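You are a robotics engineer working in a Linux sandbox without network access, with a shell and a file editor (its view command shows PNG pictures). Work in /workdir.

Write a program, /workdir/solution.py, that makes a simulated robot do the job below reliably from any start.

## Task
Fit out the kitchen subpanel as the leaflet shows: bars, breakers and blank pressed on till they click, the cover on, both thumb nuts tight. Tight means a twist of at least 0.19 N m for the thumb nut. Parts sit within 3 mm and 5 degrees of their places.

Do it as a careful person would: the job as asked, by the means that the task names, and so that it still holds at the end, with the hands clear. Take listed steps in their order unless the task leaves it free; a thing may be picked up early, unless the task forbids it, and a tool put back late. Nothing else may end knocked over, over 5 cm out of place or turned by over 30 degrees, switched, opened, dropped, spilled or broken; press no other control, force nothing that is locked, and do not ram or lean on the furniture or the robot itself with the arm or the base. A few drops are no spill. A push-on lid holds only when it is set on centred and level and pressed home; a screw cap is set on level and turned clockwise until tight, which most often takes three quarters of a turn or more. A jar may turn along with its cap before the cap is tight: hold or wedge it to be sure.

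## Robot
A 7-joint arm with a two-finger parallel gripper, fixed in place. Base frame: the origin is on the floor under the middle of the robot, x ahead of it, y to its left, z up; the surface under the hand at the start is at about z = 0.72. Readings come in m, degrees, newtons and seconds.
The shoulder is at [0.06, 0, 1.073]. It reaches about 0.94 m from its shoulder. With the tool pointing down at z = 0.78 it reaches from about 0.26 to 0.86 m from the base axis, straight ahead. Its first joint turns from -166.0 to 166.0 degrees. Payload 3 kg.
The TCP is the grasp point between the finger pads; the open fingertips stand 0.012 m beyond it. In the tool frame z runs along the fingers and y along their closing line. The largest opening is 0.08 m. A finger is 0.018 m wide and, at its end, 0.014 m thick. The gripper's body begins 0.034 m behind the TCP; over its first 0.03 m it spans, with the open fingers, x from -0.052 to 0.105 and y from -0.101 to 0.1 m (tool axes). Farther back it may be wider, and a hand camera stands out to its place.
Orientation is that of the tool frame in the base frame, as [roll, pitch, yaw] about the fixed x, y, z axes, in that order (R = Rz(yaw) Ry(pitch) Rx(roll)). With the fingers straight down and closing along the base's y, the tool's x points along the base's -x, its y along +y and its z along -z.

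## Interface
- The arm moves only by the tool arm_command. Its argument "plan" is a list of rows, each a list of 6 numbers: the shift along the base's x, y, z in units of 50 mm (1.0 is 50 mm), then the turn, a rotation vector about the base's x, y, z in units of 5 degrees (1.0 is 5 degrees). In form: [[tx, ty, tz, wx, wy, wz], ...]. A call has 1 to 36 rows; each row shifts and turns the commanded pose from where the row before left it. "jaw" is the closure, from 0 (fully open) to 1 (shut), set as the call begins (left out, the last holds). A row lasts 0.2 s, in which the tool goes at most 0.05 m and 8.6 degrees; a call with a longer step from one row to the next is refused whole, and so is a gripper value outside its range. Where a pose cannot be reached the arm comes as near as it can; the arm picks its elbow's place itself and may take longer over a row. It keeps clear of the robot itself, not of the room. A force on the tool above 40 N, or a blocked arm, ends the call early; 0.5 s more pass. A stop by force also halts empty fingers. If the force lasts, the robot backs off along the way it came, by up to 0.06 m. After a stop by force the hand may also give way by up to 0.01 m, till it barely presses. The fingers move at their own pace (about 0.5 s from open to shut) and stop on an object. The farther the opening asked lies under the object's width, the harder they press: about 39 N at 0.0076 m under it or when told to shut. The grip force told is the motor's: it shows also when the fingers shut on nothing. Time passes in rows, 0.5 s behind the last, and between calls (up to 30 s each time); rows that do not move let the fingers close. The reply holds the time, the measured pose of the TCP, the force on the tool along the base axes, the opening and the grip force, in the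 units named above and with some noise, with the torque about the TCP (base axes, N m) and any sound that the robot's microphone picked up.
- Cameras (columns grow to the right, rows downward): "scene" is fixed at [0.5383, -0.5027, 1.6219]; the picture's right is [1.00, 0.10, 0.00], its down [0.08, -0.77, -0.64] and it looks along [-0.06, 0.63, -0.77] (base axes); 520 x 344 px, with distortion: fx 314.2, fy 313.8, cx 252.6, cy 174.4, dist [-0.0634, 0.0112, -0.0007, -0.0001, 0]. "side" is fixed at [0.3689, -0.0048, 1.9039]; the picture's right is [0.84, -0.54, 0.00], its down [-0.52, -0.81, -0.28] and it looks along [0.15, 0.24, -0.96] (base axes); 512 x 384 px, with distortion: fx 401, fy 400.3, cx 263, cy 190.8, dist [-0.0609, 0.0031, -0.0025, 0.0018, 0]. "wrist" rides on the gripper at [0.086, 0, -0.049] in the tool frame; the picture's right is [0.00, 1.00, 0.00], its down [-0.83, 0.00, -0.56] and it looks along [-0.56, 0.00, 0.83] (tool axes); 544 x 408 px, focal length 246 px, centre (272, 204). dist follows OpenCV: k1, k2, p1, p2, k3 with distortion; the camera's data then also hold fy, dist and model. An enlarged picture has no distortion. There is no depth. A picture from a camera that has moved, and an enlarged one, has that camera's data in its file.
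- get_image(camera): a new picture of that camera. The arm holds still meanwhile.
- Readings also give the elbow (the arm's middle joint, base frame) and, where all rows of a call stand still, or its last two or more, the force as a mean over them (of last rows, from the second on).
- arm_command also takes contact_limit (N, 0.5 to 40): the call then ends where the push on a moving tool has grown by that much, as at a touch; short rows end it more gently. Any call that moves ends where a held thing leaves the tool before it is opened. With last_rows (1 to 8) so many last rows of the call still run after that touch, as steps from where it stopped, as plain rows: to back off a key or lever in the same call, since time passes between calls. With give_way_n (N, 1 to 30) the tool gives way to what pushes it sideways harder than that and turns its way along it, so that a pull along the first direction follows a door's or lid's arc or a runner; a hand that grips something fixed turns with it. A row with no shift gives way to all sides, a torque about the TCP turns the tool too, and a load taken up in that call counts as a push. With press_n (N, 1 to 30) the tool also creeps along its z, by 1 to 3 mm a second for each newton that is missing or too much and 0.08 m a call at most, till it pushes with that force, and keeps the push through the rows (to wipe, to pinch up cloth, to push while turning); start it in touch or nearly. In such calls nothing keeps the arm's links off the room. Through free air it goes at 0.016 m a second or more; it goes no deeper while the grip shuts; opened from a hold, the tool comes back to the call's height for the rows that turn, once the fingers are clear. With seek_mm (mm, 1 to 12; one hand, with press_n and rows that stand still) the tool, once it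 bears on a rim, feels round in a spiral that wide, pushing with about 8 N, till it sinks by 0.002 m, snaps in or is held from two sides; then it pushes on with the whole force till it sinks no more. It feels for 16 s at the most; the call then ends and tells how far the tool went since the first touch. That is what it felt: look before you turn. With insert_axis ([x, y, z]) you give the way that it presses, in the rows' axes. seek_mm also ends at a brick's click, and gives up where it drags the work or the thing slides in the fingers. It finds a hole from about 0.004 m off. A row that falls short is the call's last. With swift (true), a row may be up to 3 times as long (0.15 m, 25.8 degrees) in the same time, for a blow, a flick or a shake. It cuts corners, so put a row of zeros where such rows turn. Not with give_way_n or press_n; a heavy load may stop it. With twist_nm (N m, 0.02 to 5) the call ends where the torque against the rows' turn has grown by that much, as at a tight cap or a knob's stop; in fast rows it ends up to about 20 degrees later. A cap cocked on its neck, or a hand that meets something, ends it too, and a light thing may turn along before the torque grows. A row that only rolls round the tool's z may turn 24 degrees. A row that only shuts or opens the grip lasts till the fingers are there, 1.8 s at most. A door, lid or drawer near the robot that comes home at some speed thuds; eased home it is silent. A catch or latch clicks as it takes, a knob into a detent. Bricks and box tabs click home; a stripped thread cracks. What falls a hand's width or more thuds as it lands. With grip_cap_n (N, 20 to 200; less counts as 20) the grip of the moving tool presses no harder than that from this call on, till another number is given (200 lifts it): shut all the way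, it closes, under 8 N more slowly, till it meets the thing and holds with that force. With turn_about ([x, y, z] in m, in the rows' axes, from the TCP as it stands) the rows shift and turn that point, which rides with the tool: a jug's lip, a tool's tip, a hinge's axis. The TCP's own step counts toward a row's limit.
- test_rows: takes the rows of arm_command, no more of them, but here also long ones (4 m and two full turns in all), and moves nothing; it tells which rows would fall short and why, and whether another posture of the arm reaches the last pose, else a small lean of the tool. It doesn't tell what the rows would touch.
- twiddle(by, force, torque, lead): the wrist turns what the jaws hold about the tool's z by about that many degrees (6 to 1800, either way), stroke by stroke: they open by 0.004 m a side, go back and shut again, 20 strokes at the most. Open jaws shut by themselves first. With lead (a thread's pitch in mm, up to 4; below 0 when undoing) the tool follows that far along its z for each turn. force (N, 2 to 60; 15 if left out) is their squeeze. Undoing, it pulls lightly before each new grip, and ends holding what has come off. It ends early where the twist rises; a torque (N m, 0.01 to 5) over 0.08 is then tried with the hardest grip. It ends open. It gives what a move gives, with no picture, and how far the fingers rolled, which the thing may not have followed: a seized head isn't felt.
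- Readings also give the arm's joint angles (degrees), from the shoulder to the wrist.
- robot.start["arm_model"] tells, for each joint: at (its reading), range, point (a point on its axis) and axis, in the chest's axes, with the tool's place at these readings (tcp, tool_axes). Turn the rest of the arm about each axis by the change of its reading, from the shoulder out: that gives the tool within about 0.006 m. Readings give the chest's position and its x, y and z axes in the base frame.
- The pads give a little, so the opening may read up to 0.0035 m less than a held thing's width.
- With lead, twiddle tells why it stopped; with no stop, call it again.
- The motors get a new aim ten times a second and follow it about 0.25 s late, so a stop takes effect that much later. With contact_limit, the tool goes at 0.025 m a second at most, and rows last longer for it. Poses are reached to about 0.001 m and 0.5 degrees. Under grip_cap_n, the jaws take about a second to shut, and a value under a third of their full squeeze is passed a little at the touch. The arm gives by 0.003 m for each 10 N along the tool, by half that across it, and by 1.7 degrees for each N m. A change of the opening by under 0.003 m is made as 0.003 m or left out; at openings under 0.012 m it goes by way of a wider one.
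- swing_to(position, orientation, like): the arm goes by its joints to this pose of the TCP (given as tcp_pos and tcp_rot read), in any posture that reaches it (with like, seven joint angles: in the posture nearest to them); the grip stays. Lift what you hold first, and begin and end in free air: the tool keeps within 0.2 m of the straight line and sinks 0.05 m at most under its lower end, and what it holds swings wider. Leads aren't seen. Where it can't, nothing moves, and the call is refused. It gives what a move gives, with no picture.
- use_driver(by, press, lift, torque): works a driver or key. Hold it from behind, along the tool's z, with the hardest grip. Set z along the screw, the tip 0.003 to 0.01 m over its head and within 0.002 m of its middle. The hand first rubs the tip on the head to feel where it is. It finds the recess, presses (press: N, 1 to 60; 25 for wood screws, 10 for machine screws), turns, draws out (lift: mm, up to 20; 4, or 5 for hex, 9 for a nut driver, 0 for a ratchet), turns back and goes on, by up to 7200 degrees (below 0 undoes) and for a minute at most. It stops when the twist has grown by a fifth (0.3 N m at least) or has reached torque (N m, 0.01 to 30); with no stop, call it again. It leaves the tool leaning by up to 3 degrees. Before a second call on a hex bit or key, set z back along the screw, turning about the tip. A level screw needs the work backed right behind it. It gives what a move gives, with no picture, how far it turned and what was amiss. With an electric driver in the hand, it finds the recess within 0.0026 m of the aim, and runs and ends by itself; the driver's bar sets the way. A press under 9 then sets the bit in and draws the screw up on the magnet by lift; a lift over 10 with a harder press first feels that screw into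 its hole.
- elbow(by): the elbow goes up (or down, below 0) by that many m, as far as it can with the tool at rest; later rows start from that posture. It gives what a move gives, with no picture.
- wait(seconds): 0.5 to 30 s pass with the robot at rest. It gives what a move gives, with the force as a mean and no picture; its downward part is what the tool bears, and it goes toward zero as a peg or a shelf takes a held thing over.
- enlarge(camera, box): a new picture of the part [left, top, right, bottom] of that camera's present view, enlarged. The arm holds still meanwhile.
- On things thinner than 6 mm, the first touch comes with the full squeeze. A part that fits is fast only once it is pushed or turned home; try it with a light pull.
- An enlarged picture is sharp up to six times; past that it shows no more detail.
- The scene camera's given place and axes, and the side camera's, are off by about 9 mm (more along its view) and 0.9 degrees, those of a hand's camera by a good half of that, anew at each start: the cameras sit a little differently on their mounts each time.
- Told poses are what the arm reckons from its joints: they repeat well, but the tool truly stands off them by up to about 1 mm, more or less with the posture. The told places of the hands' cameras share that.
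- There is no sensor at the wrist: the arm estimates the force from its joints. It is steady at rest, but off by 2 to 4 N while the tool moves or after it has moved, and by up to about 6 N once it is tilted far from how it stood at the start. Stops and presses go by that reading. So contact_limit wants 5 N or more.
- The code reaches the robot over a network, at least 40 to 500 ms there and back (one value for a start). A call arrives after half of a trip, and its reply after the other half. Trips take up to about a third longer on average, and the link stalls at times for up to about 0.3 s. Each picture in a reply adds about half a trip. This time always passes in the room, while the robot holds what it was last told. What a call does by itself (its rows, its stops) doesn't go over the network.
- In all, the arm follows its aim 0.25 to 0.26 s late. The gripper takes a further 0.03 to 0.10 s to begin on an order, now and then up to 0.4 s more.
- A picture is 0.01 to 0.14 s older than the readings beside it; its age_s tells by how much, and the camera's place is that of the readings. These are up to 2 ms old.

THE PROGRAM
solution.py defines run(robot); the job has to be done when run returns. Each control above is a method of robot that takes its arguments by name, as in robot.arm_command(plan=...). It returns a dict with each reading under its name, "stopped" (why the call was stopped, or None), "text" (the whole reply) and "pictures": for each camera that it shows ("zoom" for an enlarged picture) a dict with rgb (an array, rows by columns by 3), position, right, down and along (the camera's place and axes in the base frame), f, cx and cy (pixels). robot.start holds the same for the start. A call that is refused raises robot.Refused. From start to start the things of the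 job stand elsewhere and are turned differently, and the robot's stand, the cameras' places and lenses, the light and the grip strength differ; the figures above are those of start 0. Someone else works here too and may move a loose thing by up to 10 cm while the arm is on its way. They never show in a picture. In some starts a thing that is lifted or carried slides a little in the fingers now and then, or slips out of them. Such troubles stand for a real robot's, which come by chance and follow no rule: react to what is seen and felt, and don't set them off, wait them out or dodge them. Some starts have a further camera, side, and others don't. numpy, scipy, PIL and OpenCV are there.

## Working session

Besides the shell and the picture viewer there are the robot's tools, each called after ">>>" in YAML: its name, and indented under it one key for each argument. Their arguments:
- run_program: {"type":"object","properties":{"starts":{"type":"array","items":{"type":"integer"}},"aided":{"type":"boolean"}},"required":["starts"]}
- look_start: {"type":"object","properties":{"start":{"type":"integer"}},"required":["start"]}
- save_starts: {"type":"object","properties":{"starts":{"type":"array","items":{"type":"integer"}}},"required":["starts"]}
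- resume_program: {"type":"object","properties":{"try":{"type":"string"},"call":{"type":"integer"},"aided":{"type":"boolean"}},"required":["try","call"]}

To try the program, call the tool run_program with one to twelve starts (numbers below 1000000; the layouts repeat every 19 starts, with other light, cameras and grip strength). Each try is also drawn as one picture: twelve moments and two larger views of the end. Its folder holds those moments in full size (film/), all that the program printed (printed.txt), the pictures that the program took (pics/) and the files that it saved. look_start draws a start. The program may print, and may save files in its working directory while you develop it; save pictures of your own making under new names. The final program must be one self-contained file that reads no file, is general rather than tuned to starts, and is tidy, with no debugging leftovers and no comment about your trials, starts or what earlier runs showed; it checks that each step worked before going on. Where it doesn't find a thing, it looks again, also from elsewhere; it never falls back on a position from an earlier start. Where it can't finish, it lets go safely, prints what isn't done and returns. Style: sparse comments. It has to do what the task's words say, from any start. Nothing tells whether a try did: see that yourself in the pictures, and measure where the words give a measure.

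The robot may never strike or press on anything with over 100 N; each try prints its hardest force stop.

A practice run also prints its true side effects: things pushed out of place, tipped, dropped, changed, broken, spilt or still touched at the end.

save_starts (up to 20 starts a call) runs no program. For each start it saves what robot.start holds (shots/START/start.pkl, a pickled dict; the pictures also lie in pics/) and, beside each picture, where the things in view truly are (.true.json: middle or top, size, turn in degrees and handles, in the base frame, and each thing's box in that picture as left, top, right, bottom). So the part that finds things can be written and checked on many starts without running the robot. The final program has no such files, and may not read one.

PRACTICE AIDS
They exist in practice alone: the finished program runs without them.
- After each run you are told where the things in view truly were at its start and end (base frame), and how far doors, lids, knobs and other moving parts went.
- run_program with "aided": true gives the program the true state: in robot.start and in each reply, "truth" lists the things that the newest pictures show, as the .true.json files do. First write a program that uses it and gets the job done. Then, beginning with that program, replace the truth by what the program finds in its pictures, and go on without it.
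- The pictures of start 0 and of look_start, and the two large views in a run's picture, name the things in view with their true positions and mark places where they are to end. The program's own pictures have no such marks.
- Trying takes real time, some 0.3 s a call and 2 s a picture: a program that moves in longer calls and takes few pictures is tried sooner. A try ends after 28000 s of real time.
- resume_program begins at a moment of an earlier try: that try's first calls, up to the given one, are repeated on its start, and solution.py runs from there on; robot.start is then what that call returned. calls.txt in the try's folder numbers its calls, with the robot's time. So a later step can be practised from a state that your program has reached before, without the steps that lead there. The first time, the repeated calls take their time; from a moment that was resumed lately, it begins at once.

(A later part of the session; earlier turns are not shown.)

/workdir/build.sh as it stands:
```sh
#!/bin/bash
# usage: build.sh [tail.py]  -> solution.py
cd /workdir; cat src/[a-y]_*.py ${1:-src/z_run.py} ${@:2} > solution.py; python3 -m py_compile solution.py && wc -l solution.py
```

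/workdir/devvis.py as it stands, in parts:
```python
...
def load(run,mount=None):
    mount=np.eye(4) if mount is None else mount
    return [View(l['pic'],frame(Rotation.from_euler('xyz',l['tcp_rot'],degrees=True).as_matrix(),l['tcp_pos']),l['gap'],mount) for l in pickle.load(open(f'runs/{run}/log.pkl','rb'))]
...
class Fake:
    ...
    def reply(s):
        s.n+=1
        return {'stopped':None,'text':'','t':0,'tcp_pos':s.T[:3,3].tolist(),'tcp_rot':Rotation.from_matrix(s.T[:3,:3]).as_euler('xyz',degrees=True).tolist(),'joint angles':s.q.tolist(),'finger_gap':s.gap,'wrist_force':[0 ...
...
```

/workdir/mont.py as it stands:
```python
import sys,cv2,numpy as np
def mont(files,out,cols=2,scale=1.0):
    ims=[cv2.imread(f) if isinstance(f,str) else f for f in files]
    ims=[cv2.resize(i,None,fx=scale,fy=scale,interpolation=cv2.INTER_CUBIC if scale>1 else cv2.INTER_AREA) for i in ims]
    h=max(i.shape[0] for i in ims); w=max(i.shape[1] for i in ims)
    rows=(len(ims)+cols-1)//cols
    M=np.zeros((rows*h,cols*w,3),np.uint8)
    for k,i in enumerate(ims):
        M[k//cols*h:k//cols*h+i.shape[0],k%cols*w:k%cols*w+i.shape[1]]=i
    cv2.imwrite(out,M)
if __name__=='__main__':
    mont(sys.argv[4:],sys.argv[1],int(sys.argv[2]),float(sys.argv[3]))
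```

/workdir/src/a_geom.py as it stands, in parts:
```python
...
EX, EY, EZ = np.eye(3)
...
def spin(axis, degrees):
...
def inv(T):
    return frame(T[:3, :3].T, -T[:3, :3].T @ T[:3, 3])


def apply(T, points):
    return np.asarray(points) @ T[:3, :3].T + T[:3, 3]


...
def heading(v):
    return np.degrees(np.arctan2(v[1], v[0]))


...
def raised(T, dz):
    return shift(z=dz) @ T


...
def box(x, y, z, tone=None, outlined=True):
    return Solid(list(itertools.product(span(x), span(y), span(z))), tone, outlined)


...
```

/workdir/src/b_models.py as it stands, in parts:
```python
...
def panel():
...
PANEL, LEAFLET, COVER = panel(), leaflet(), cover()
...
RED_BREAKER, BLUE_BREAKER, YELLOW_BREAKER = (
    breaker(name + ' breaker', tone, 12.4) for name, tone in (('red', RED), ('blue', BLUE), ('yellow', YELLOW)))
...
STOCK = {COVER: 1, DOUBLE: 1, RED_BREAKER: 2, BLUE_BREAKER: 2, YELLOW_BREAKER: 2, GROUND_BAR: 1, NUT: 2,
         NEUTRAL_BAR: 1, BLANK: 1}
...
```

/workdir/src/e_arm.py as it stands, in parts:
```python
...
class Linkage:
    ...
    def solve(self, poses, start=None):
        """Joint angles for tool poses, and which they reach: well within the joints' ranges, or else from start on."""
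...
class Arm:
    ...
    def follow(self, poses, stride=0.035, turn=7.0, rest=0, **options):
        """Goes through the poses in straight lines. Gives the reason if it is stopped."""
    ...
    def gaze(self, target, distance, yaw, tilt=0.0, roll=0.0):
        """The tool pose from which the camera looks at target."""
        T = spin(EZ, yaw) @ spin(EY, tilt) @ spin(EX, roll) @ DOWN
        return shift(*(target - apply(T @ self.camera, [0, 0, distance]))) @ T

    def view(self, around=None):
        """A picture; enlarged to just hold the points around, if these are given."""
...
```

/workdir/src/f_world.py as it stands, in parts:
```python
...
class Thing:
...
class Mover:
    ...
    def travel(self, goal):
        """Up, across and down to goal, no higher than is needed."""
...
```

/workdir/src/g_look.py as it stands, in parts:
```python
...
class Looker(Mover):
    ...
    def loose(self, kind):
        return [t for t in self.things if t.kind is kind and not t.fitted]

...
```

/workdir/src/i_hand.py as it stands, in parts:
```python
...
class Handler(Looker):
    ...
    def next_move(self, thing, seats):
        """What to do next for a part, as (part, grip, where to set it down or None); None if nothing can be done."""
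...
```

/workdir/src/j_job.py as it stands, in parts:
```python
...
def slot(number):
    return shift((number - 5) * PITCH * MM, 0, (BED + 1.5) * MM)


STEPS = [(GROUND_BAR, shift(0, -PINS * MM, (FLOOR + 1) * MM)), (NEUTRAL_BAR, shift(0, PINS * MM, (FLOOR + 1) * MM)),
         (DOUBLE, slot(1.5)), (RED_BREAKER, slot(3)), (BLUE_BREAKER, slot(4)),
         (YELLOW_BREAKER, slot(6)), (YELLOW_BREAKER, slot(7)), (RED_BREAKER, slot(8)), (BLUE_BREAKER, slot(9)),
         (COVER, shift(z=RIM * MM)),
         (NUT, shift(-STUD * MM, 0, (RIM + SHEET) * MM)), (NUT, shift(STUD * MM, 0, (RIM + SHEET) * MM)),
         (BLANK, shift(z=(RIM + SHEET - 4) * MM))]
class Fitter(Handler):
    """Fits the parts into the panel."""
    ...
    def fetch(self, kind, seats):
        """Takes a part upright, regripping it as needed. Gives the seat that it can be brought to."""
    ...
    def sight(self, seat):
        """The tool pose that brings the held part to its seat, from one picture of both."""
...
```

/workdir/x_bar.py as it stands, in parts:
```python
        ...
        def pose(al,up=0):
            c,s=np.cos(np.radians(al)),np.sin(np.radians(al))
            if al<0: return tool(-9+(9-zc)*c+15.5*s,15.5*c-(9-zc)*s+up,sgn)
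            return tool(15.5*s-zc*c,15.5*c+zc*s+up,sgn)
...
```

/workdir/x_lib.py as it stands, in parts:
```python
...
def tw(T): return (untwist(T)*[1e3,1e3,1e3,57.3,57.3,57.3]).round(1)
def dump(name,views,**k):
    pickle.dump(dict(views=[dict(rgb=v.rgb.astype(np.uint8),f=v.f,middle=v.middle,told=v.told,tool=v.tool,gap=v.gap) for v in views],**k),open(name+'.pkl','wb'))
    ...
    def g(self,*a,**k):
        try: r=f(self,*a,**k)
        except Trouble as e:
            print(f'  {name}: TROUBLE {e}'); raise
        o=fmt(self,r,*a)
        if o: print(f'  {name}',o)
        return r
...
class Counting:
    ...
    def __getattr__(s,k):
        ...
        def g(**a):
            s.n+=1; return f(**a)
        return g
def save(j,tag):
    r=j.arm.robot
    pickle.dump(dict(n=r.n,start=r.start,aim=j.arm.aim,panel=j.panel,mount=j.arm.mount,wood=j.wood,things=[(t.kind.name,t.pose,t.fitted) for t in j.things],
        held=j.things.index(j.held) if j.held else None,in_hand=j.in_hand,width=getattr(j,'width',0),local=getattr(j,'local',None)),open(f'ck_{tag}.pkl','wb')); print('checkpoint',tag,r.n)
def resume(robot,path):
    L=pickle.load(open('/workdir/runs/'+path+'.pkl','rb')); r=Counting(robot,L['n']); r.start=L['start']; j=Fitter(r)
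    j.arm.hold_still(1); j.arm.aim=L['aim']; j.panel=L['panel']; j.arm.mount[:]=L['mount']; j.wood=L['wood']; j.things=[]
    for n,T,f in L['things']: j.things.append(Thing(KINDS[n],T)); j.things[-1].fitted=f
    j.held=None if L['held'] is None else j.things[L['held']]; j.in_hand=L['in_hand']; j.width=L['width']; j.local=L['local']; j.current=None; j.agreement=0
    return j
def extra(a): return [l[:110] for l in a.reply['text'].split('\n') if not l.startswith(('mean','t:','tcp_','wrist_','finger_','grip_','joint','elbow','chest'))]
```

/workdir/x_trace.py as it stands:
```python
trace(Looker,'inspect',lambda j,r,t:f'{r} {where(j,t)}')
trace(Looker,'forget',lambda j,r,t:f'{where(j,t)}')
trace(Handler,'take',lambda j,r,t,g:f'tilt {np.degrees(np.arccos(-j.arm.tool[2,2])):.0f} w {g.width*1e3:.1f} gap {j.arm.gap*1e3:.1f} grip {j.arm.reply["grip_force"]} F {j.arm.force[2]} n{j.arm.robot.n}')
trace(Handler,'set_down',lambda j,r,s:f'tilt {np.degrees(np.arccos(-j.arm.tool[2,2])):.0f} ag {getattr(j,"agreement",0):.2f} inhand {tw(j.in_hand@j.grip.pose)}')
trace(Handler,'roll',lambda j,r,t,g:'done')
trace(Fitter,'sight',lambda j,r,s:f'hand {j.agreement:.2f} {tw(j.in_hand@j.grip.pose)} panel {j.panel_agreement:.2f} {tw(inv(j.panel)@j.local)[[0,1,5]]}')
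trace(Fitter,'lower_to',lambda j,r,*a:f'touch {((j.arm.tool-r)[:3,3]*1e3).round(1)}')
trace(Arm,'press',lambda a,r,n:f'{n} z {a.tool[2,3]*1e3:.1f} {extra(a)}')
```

```bash
cd /workdir; grep -n -E "TROUBLE|stock|inspect False|forget|take |set_down tilt" runs/019_start0/printed.txt | cut -c1-330 | head -34; sed -n '400,410p' runs/019_start0/calls.txt
```

```text
1:stock ['lea [ 21. 372.] rest0', 'cov [363.  -6.] rest0', 'dou [-271.  274.] rest2', 'red [-525.  -55.] rest2', 'red [-35. 140.] rest0', 'blu [-245.  119.] rest2', 'blu [-266. -141.] rest2', 'yel [ -65. -176.] rest2', 'yel [-141.  181.] rest2', 'gro [-409. -113.] rest1', 'thu [-339. -164.] rest0', 'thu [ 122. -143.] rest0', 'ne
5:  roll: TROUBLE the ground bar is not where it was
10:  take tilt 0 w 11.6 gap 11.2 grip 39.4 F -0.6 n92
20:  take tilt 0 w 11.6 gap 11.2 grip 39.4 F -0.3 n132
28:  take tilt 44 w 44.0 gap 43.8 grip 39.1 F -0.3 n156
29:  set_down tilt 42 ag 0.73 inhand [ 3.2  0.  -0.7 -0.  -3.9  0.1]
31:  take tilt 0 w 44.0 gap 43.8 grip 39.0 F -2.0 n178
41:  take tilt 0 w 44.0 gap 43.5 grip 38.0 F -1.3 n202
50:  take tilt 44 w 44.0 gap 43.5 grip 38.4 F -3.9 n227
51:  set_down tilt 46 ag 0.98 inhand [ 1.5  0.4  1.4 -0.2  0.6 -0.3]
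53:  take tilt 0 w 44.0 gap 43.5 grip 39.1 F -1.4 n248
63:  take tilt 0 w 44.0 gap 44.2 grip 39.2 F -2.2 n272
64:  set_down tilt 0 ag 0.94 inhand [-0.8  0.3 -0.6 -0.3  0.1  0.3]
66:  take tilt 13 w 44.0 gap 44.2 grip 38.9 F -1.2 n292
67:  set_down tilt 77 ag 1.00 inhand [-1.5  0.2 -1.   0.1  0.1  0.1]
69:  take tilt 0 w 44.0 gap 43.5 grip 38.7 F -1.7 n312
80:  take tilt 44 w 44.0 gap 43.5 grip 38.9 F -3.4 n339
81:  set_down tilt 47 ag 0.94 inhand [ 1.4 -0.   0.4  0.2  0.9  0. ]
83:  take tilt 0 w 44.0 gap 43.5 grip 39.5 F -1.0 n361
84:  lower_to: TROUBLE the arm did not arrive (the held thing left the tool; the commanded pose is now the measured one)
86:  forget yel [-203.  136.] rest0
88:  take tilt 0 w 44.0 gap 43.5 grip 39.4 F -1.2 n375
98:  take tilt 20 w 44.0 gap 44.2 grip 39.1 F -2.3 n400
99:  set_down: TROUBLE the arm did not arrive (the arm was blocked (arm near the robot's body); the commanded pose is now the measured one)
101:  set_down tilt 20 ag 0.83 inhand [-0.1  0.6 -0.5  0.4 -0.3  0.4]
103:  take tilt 20 w 44.0 gap 44.2 grip 38.8 F 0.1 n422
104:  set_down tilt 72 ag 0.82 inhand [-5.3 -0.3  2.5 -0.3 -1.7 -0.1]
106:  take tilt 0 w 44.0 gap 43.5 grip 39.3 F -2.1 n442
115:  take: TROUBLE the blue breaker slipped out
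117:  forget blu [-265. -141.] rest2
119:  take tilt 18 w 45.4 gap 46.1 grip 38.7 F -2.4 n480
120:  set_down tilt 17 ag 0.77 inhand [-0.1 -0.1 -0.3 -0.3  0.6  0.1]
122:  take tilt 44 w 44.0 gap 43.5 grip 38.5 F -3.2 n497
123:  set_down tilt 47 ag 0.96 inhand [ 1.2 -0.   0.4 -0.2  0.7 -0. ]
400 649.0 s arm_command
401 650.3 s arm_command
402 655.2 s swing_to
403 656.4 s arm_command
404 658.2 s swing_to
405 659.9 s swing_to
406 661.0 s arm_command
407 661.1 s enlarge
408 662.0 s arm_command
409 663.7 s arm_command
410 665.1 s arm_command
```

```bash
cd /workdir; python3 - <<'EOF'
p='x_lib.py'; s=open(p).read()
s=s.replace('''            s.n+=1; return f(**a)
''','''            s.n+=1; r=f(**a)
            with open('log.txt','a') as o: o.write(repr((s.n,k,{x:(len(y) if x=='plan' else np.round(y,3).tolist() if isinstance(y,list) else y) for x,y in a.items()},{x:r.get(x) for x in ('t','tcp_pos','tcp_rot','joint angles','wrist_force','finger_gap','stopped')},[l for l in r.get('text','').split('\\n') if l.startswith('heard') or 'short' in l]))+'\\n')
            return r
''')
open(p,'w').write(s)
EOF
cat > x_cov.py <<'EOF'
def run(robot):
    j=resume(robot,'019_start0/ck_9'); a=j.arm; V=[]
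    for yaw in (0,90,180):
        j.travel(a.gaze(apply(j.panel,[0,0,.06]),.2,heading(j.panel[:3,1])+yaw-90,-5)); V.append(j.view(apply(j.panel,box(160,60,(20,90)).corners)))
    dump('mounted',V,panel=j.panel,mount=a.mount)
    kind,seat=STEPS[9]
    seat=j.fetch(kind,[j.panel@seat@spin(EZ,y) for y in (0,180)]); print('grip',tw(j.grip.pose),a.force,a.reply['wrist_torque'])
    V=[j.view()]
    j.travel(raised(j.panel@seat@inv(j.in_hand),.06)); V.append(j.view())
    goal=j.sight(seat); V.append(j.view())
    a.follow([raised(goal,.06),raised(goal,.026)],contact_limit=6); V.append(j.view()); print(extra(a))
    goal=j.sight(seat)
    dump('cover',V,panel=j.panel,mount=a.mount,in_hand=j.in_hand); save(j,'cov')
EOF
./build.sh x_lib.py x_trace.py x_cov.py
cat > t1.py <<'EOF'
exec(open('/workdir/devvis.py').read())
KINDS={k.name:k for k in list(STOCK)+[LEAFLET]}
L=pickle.load(open('runs/019_start0/ck_7.pkl','rb')); j=Fitter(Fake(0)); j.panel=L['panel']
for n,T,f in L['things']: j.things.append(Thing(KINDS[n],T)); j.things[-1].fitted=f
t=j.loose(RED_BREAKER)[0]; _,g,spot=j.next_move(t,[j.panel@slot(8)])
P=[raised(t.pose@g.pose,.055),raised(spot@g.pose,.04),raised(spot@g.pose,.1)]
print(j.linkage.solve(P)[0].round(),[p[:3,3].round(3) for p in P]); print(j.linkage.points.round(3),j.linkage.at)
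EOF
python3 t1.py
```

```text
1660 solution.py
[[  89.   48.   -2.   85.  -12.   72. -202.]
 [ 100.   52.  -12.   85.  -34.   90.  -36.]
 [ 101.   46.  -12.   87.  -35.   93.  -38.]] [array([0.121, 0.617, 0.799]), array([0.194, 0.566, 0.821]), array([0.194, 0.566, 0.881])]
[[ 0.06  -0.     1.073]
 [ 0.06  -0.     1.073]
 [ 0.046 -0.019  1.388]
 [ 0.094  0.047  1.394]
 [ 0.315  0.352  1.282]
 [ 0.315  0.352  1.282]
 [ 0.366  0.423  1.175]] [ 53.83  -4.32   0.32 123.1   -0.06  61.26  54.2 ]
```

>>> resume_program:
  try: "019_start0"
  call: 544

```text
start 0: the program ran to its end; ended at 898 s after 29 calls; force stops 0; side effects: sub cover is still touched; picture: runs/020_start0/film.png
truly, at the start (base frame, m): subpanel cover middle [0.798, 0.002, 0.737], turned -57.0 degrees; neutral bar middle [0.277, 0.646, 0.728], turned -178.0 degrees; ground bar middle [0.174, 0.471, 0.728], turned -140.0 degrees; double breaker middle [0.545, 0.647, 0.745], turned -55.0 degrees; red breaker middle [0.62, 0.386, 0.754], turned 37.0 degrees; blue breaker middle [0.455, 0.519, 0.732], turned 157.0 degrees; yellow breaker middle [0.375, 0.183, 0.732], turned -106.0 degrees; yellow breaker middle [0.573, 0.489, 0.732], turned 165.0 degrees; red breaker middle [0.133, 0.593, 0.732], turned 142.0 degrees; blue breaker middle [0.256, 0.349, 0.732], turned -147.0 degrees; thumb nut middle [0.188, 0.385, 0.728], turned 110.0 degrees; thumb nut middle [0.53, 0.075, 0.728], turned -146.0 degrees; filler blank middle [0.368, 0.381, 0.732], turned 126.0 degrees
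truly, at the end (base frame, m): subpanel cover middle [0.543, 0.263, 0.829], turned 135.0 degrees; neutral bar middle [0.595, 0.312, 0.746], turned 135.0 degrees; ground bar middle [0.494, 0.211, 0.746], turned 135.0 degrees; double breaker middle [0.481, 0.325, 0.776], turned -45.0 degrees; red breaker middle [0.508, 0.298, 0.776], turned -45.0 degrees; blue breaker middle [0.526, 0.28, 0.776], turned -45.0 degrees; yellow breaker middle [0.563, 0.243, 0.776], turned -45.0 degrees; yellow breaker middle [0.581, 0.225, 0.776], turned -45.0 degrees; red breaker middle [0.599, 0.207, 0.776], turned -45.0 degrees; blue breaker middle [0.617, 0.189, 0.776], turned -45.0 degrees; thumb nut middle [0.188, 0.385, 0.728], turned 110.0 degrees; thumb nut middle [0.53, 0.075, 0.728], turned -146.0 degrees; filler blank middle [0.368, 0.381, 0.732], turned 126.0 degrees; subpanel leaflet middle [0.825, 0.511, 0.853], turned -53.0 degrees
  inspect True cov [363.  -6.] rest0
  take tilt 15 w 8.6 gap 9.9 grip 39.2 F -6.8 n562
grip [  0.   50.   27.  178.5   0.  -23.5] [-0.4  0.5 -6.8] [-0.2, 0.17, 0.05]
  sight hand 0.73 [ 0.4 -0.1 -1.7  0.4 -0.3 -0.3] panel 0.73 [ 0.2  0.7 -0. ]
['stops so far: 1']
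  sight hand 0.80 [ 0.1 -0.4 -0.4  0.8 -0.4  0.1] panel 0.50 [0. 0. 0.]
checkpoint cov 573
```

```bash
cd /workdir; ls; wc -l src/*
```

```text
__pycache__
a.txt
b.txt
build.sh
cal0.pkl
devlib.py
devvis.py
dims.py
dims2.py
exp1.py
exp2.py
exp3.py
exp4.py
lay
mont.py
pics
runs
shots
show.py
showp.py
showv.py
solution.py
src
start0
t1.py
t_bar.py
t_plan.py
t_seek.py
t_why.py
tri.py
tri2.py
v
x_bar.py
x_cov.py
x_ins.py
x_lib.py
x_survey.py
x_trace.py
  206 src/a_geom.py
   95 src/b_models.py
  158 src/c_fit.py
  209 src/d_seek.py
  159 src/e_arm.py
  101 src/f_world.py
  209 src/g_look.py
  128 src/h_grips.py
  208 src/i_hand.py
  124 src/j_job.py
 1597 total
```

```bash
cd /workdir; cat src/a_geom.py src/b_models.py
```

```text
import contextlib
import functools
import itertools

import cv2
import numpy as np
from scipy.spatial import ConvexHull, cKDTree
from scipy.spatial.transform import Rotation

MM = 1e-3
EX, EY, EZ = np.eye(3)


# ---------------------------------------------------------------- poses

def unit(v):
    return v / np.linalg.norm(v, axis=-1, keepdims=True)


def shift(x=0.0, y=0.0, z=0.0):
    T = np.eye(4)
    T[:3, 3] = x, y, z
    return T


def spin(axis, degrees):
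    x, y, z = axis
    K = np.array([[0, -z, y], [z, 0, -x], [-y, x, 0]])
    a = np.radians(degrees)
    T = np.eye(4)
    T[:3, :3] += np.sin(a) * K + (1 - np.cos(a)) * K @ K
    return T


def frame(R, p):
    T = np.eye(4)
    T[:3, :3], T[:3, 3] = R, p
    return T


def inv(T):
    return frame(T[:3, :3].T, -T[:3, :3].T @ T[:3, 3])


def apply(T, points):
    return np.asarray(points) @ T[:3, :3].T + T[:3, 3]


def twist(v):
    return frame(Rotation.from_rotvec(v[3:]).as_matrix(), v[:3])


def untwist(T):
    return np.r_[T[:3, 3], Rotation.from_matrix(T[:3, :3]).as_rotvec()]


def apart(A, B):
    """Distance (m) and angle (degrees) between two poses."""
    d = untwist(inv(A) @ B)
    return np.linalg.norm(d[:3]), np.degrees(np.linalg.norm(d[3:]))


def heading(v):
    return np.degrees(np.arctan2(v[1], v[0]))


def wrap(degrees, period=360):
    return (degrees + period / 2) % period - period / 2


def raised(T, dz):
    return shift(z=dz) @ T


DOWN = spin(EY, 180)


# ---------------------------------------------------------------- shapes

class Solid:
    """A convex body; its corners are given in mm."""

    def __init__(self, corners, tone=None, outlined=True):
        self.corners = np.array(corners, float) * MM
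        self.tone, self.outlined = tone, outlined
        planes = ConvexHull(self.corners).equations
        self.planes = planes[np.sort(np.unique(planes.round(5) + 0.0, axis=0, return_index=True)[1])]
        self.touch = abs(self.corners @ self.planes[:, :3].T + self.planes[:, 3]) < 1e-6
        self.lo, self.hi = self.corners.min(0), self.corners.max(0)

    def edges(self):
        for i, j in itertools.combinations(range(len(self.corners)), 2):
            faces = np.flatnonzero(self.touch[i] & self.touch[j])
            if len(faces) == 2:
                yield self.corners[i], self.corners[j], *self.planes[faces, :3]

    def surface(self, spacing):
        """Points spread over the faces, with their normals."""
        for plane, on in zip(self.planes, self.touch.T):
            face, n = self.corners[on], plane[:3]
            u = unit(np.cross(n, np.eye(3)[np.argmin(abs(n))]))
            axes = np.array([u, np.cross(n, u)])
            flat = face @ axes.T
            grids = []
            for lo, hi in zip(flat.min(0), flat.max(0)):
                count = max(1, round((hi - lo) / spacing))
                grids.append(lo + (np.arange(count) + 0.5) * (hi - lo) / count)
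            if np.ptp(flat, axis=0).min() > 2.5 * MM:
                points = np.array(list(itertools.product(*grids))) @ axes - plane[3] * n
                for p in points[self.depth(points) < 1e-6]:
                    yield p, n

    def depth(self, points):
        """Roughly the distance from the body; negative inside."""
        return (points @ self.planes[:, :3].T + self.planes[:, 3]).max(-1)

    def hides(self, points, eye, grow):
        height = points @ self.planes[:, :3].T + self.planes[:, 3] - grow
        rate = (eye - points) @ self.planes[:, :3].T
        t = -height / np.where(abs(rate) < 1e-12, 1e-12, rate)
        entry = np.where(rate < 0, t, 0).max(-1).clip(0)
        leave = np.where(rate >= 0, t, 1).min(-1).clip(None, 1)
        return entry < leave


def span(v):
    return (-v, v) if np.isscalar(v) else v


def box(x, y, z, tone=None, outlined=True):
    return Solid(list(itertools.product(span(x), span(y), span(z))), tone, outlined)


def taper(levels, tone=None, outlined=True):
    """A body through rectangles (x, y, z) stacked along z."""
    return Solid([(a, b, z) for x, y, z in levels for a in span(x) for b in span(y)], tone, outlined)


def circle(x, y, z, radius, sides=12):
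    a = np.arange(sides) * 2 * np.pi / sides
    return np.c_[x + radius * np.cos(a), y + radius * np.sin(a), np.full(sides, z)]


def prism(x, y, z, radius, tone=None, outlined=True, sides=12):
    return Solid(np.vstack([circle(x, y, h, radius, sides) for h in z]), tone, outlined)


def rectangle(x, y, z):
    (x0, x1), (y0, y1) = span(x), span(y)
    return np.array([[x0, y0, z], [x1, y0, z], [x1, y1, z], [x0, y1, z]])


class Shape:
    """Solids and flat outlines (mm, anticlockwise seen from outside), sampled for fitting to pictures."""

    def __init__(self, solids, marks=(), step=2.0, patch=8.0):
        self.solids = solids
        lines = [e for s in solids if s.outlined for e in s.edges()]
        for mark in marks:
            mark = np.array(mark, float) * MM
            n = unit(np.cross(mark[1] - mark[0], mark[2] - mark[1]))
            lines += [(a, b, n, -n) for a, b in zip(mark, np.roll(mark, -1, 0))]
        rows = [np.zeros((0, 12))]
        for a, b, n1, n2 in lines:
            count = max(1, round(np.linalg.norm(b - a) / (step * MM)))
            t = (np.arange(count)[:, None] + 0.5) / count
            rows.append(np.c_[a + t * (b - a), np.tile(np.r_[unit(b - a), n1, n2], (count, 1))])
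        self.points, self.tangents, self.left, self.right = np.hsplit(np.vstack(rows), 4)
        self.is_mark = (self.left * self.right).sum(1) < -0.999
        spots = [(p, n, s.tone) for s in solids if s.tone is not None for p, n in s.surface(patch * MM)]
        self.spots, self.normals, self.tones = (np.array([s[i] for s in spots]) for i in range(3))
        self.corners = np.vstack([s.corners for s in solids])
        self.lo, self.hi = self.corners.min(0), self.corners.max(0)
        self.centre = (self.lo + self.hi) / 2
        self.radius = np.linalg.norm(self.hi - self.lo) / 2

    def cloud(self):
        """Points all over the shape, for keeping clear of it."""
        points = [p for s in self.solids for p, _ in s.surface(12 * MM)]
        for a, b, *_ in (e for s in self.solids for e in s.edges()):
            points += list(np.linspace(a, b, int(np.linalg.norm(b - a) / (6 * MM)) + 2))
        return np.unique(np.round(points, 4), axis=0)

    def distance(self, points, most):
        """Roughly how near the points come, up to most."""
        points = points[((points > self.lo - most) & (points < self.hi + most)).all(1)]
        return min(most, self.depth(points).min()) if len(points) else most

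    def hides(self, points, eye, grow=-0.2 * MM):
        hidden = np.zeros(len(points), bool)
        for solid in self.solids:
            hidden |= solid.hides(points, eye, grow)
        return hidden

    def depth(self, points):
        return np.min([s.depth(points) for s in self.solids], 0)

    def outline(self, eye):
        """Which edge points can be seen from eye."""
        ray = unit(eye - self.points)
        a, b = (ray * self.left).sum(1), (ray * self.right).sum(1)
        sharp = (self.left * self.right).sum(1) < 0.3
        shown = np.where(self.is_mark, a > 0.15, (a * b < 0) | (sharp & (np.minimum(a, b) > 0.15)))
        index = np.flatnonzero(shown)
        return index[~self.hides(self.points[index], eye)]


# ---------------------------------------------------------------- the things, in mm

WOOD, DARK, RED, BLUE, GREEN, YELLOW, COPPER, BRASS, WHITE, GREY, DULL = range(11)
PITCH, FLOOR, BED, RIM, SHEET, STUD, PINS = 25.8, 13.5, 18.5, 66.0, 2.0, 138.0, 72.0
BENCH = np.array([[-0.65, -0.22], [0.65, 0.51]])
UPRIGHT = np.eye(4)


class Kind:
    """A sort of part: its shape, the tone to seek it by and the ways it can lie."""

    def __init__(self, name, shape, tone, rests, period=360, blur=6.0, bulk=None):
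        self.name, self.shape, self.tone, self.period, self.blur = name, shape, tone, period, blur * MM
        self.bulk = Shape(bulk, step=5) if bulk else shape
        self.rests = [raised(R, -apply(R, shape.corners)[:, 2].min()) for R in rests]


def breaker(name, tone, half):
    nose = taper([(half, 22, 44), (half, 22, 58.5), (half - 1.4, 20.6, 60)], tone)
    toggle = box(half - 7.9, (-7.6, -1.4), (59, 68.4), DARK)
    screws = [circle(x, -30.3, 46.3, 3.2) for x in ([0] if half < 20 else [-PITCH / 2, PITCH / 2])]
    shape = Shape([box(half - 0.1, 37.8, (0.1, 45.4), DARK), nose, toggle], screws, step=1.5, patch=7)
    rests = [UPRIGHT, spin(EY, 90), spin(EY, -90)]
    return Kind(name, shape, tone, rests)


def bar(name, base, metal, tone):
    marks = [circle(x, 0, 0, 3.6)[::-1] for x in (-40, 40)]
    for x in np.arange(-4, 5) * 11:
        hole = circle(x, 14, 5.8, 1.9, 8)[:, [0, 2, 1]]
        marks += [hole[::-1], hole * [1, -1, 1], circle(x, 0, 22, 3.2, 8)]
    shape = Shape([box(54.8, 7.75, (0, 9), base), box(51.7, 5.8, (8, 20.7), metal)], marks, step=1.5, patch=7)
    return Kind(name, shape, tone, [UPRIGHT, spin(EX, 99.6)], blur=4)


def cover():
    sheet = [box(155, y, (0, SHEET), GREY, False) for y in ((-110, -23.8), (23.8, 110))]
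    sheet += [box(x, 23.8, (0, SHEET), GREY, False) for x in ((-155, -117.3), (117.3, 155))]
    labels = [box(60, (y - 6.5, y + 6.5), (1, SHEET + 0.3), YELLOW) for y in (-84.6, 84.6)]
    handles = [box(40.9, (y - 4.3, y + 4.3), (23, 35.2), DARK) for y in (-50, 50)]
    posts = [prism(x, y, (1, 24), 4, outlined=False, sides=6) for x in (-34, 34) for y in (-50, 50)]
    marks = [rectangle(154.8, 109.8, SHEET), rectangle(117.3, 23.8, SHEET)]
    marks += [circle(x, 0, SHEET, 4) for x in (-STUD, STUD)]
    return Kind('cover', Shape(sheet + labels + handles + posts, marks, step=3, patch=16), YELLOW, [UPRIGHT], 180)


def panel():
    walls = [box(155, y, (FLOOR, RIM), DULL, False) for y in ((-110, -106), (106, 110))]
    walls += [box(x, 110, (FLOOR, RIM), DULL, False) for x in ((-155, -151), (151, 155))]
    floor = [box(167, 122, (0, 9), None, False), box(155, 110, (9, FLOOR), DULL, False)]
    bed = [box(121.2, 43.7, (FLOOR, BED), DARK, False), box(116.3, (13.6, 26.4), (BED - 1, BED + 0.8), COPPER, False)]
    rails = [box(121.2, y, (FLOOR, 22.5), None, False) for y in ((-43.7, -39.5), (39.5, 43.7))]
    slots = np.arange(-4, 5) * PITCH
    stabs = [box((x - 0.6, x + 0.6), (13.5, 26.5), (BED, 28), None, False) for x in slots]
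    labels = [box((x - 7.1, x + 7.1), (-58.1, -43.9), (FLOOR - 1, FLOOR + 0.25), WHITE, False) for x in slots]
    posts = [prism(x, 0, (FLOOR, RIM - 1), 7) for x in (-STUD, STUD)]
    studs = [prism(x, 0, (RIM - 2, 78), 2.9) for x in (-STUD, STUD)]
    pins = [prism(x, y, (FLOOR, 20.3), 3, sides=8) for x in (-40, 40) for y in (-PINS, PINS)]
    marks = [rectangle(154.9, 109.9, RIM), rectangle(151, 106, RIM), rectangle(116.3, (13.6, 26.4), BED + 0.8)]
    marks += [rectangle((x - 7.1, x + 7.1), (-58.1, -43.9), FLOOR + 0.25) for x in slots]
    solids = walls + floor + bed + rails + stabs + labels + posts + studs + pins
    bulk = walls + floor + [box(121.2, 43.7, (FLOOR, BED))] + [box((x - 7, x + 7), 7, (0, 78.5)) for x in (-STUD, STUD)]
    return Kind('panel', Shape(solids, marks, step=3, patch=22), COPPER, [UPRIGHT], blur=45, bulk=bulk)


def leaflet():
    face = [(x, y, z) for x in (-210, 210) for y, z in ((0, 0), (143, 265), (147, 263), (5, 0))]
    prop = [(x, y, z) for x in (-205, 205) for y, z in ((6, 0), (100, 172), (185, 0))]
    return Kind('leaflet', Shape([Solid(face, WHITE), Solid(prop, None, False)], step=8, patch=40), WHITE, [UPRIGHT], blur=60)


PANEL, LEAFLET, COVER = panel(), leaflet(), cover()
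GROUND_BAR, NEUTRAL_BAR = bar('ground bar', GREEN, COPPER, GREEN), bar('neutral bar', GREY, DULL, GREY)
DOUBLE = breaker('double breaker', GREEN, 25.3)
RED_BREAKER, BLUE_BREAKER, YELLOW_BREAKER = (
    breaker(name + ' breaker', tone, 12.4) for name, tone in (('red', RED), ('blue', BLUE), ('yellow', YELLOW)))
NUT = Kind('thumb nut', Shape([prism(0, 0, (0, 16), 13.5, BRASS)], [circle(0, 0, 16, 3.2)], step=1.2, patch=5),
           BRASS, [UPRIGHT], 30)
BLANK = Kind('blank', Shape([box(10.8, 22.4, (0, 4.5), DARK), box(11.8, 27.8, (4, 6.5), DARK),
                             box(4.9, 16.7, (6, 23.3), DARK)], step=1.2, patch=6), DARK, [UPRIGHT], 180)
BARS, BREAKERS = (GROUND_BAR, NEUTRAL_BAR), (DOUBLE, RED_BREAKER, BLUE_BREAKER, YELLOW_BREAKER)
STOCK = {COVER: 1, DOUBLE: 1, RED_BREAKER: 2, BLUE_BREAKER: 2, YELLOW_BREAKER: 2, GROUND_BAR: 1, NUT: 2,
         NEUTRAL_BAR: 1, BLANK: 1}

STAND = Shape([box((-50, 195), 185, (690, 760)), prism(60, 0, (750, 1150), 105, sides=8)], step=50)
FINGER = Shape([box(9.5, (0, 14.5), (-8, 12)), taper([(10, (4, 16), -8), (11, (8, 27), -24), (11, (0, 27), -40)])])
PALM = Shape([taper([(23, 102, -34), (33, 104, -50), (33, 104, -100)]), box((-54, -25), 17, (-80, -36)),
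              Solid([(x, y, z) for x, z in ((97, -41), (113, -65), (92, -81), (25, -85), (25, -55)) for y in (-15, 15)]),
              prism(0, 0, (-170, -100), 48, sides=8), box(35, (0, 96), (-150, -100))], step=50)


def fingers(tool, gap):
    return [(FINGER, tool @ spin(EZ, a) @ shift(y=gap / 2)) for a in (0, 180)]
```

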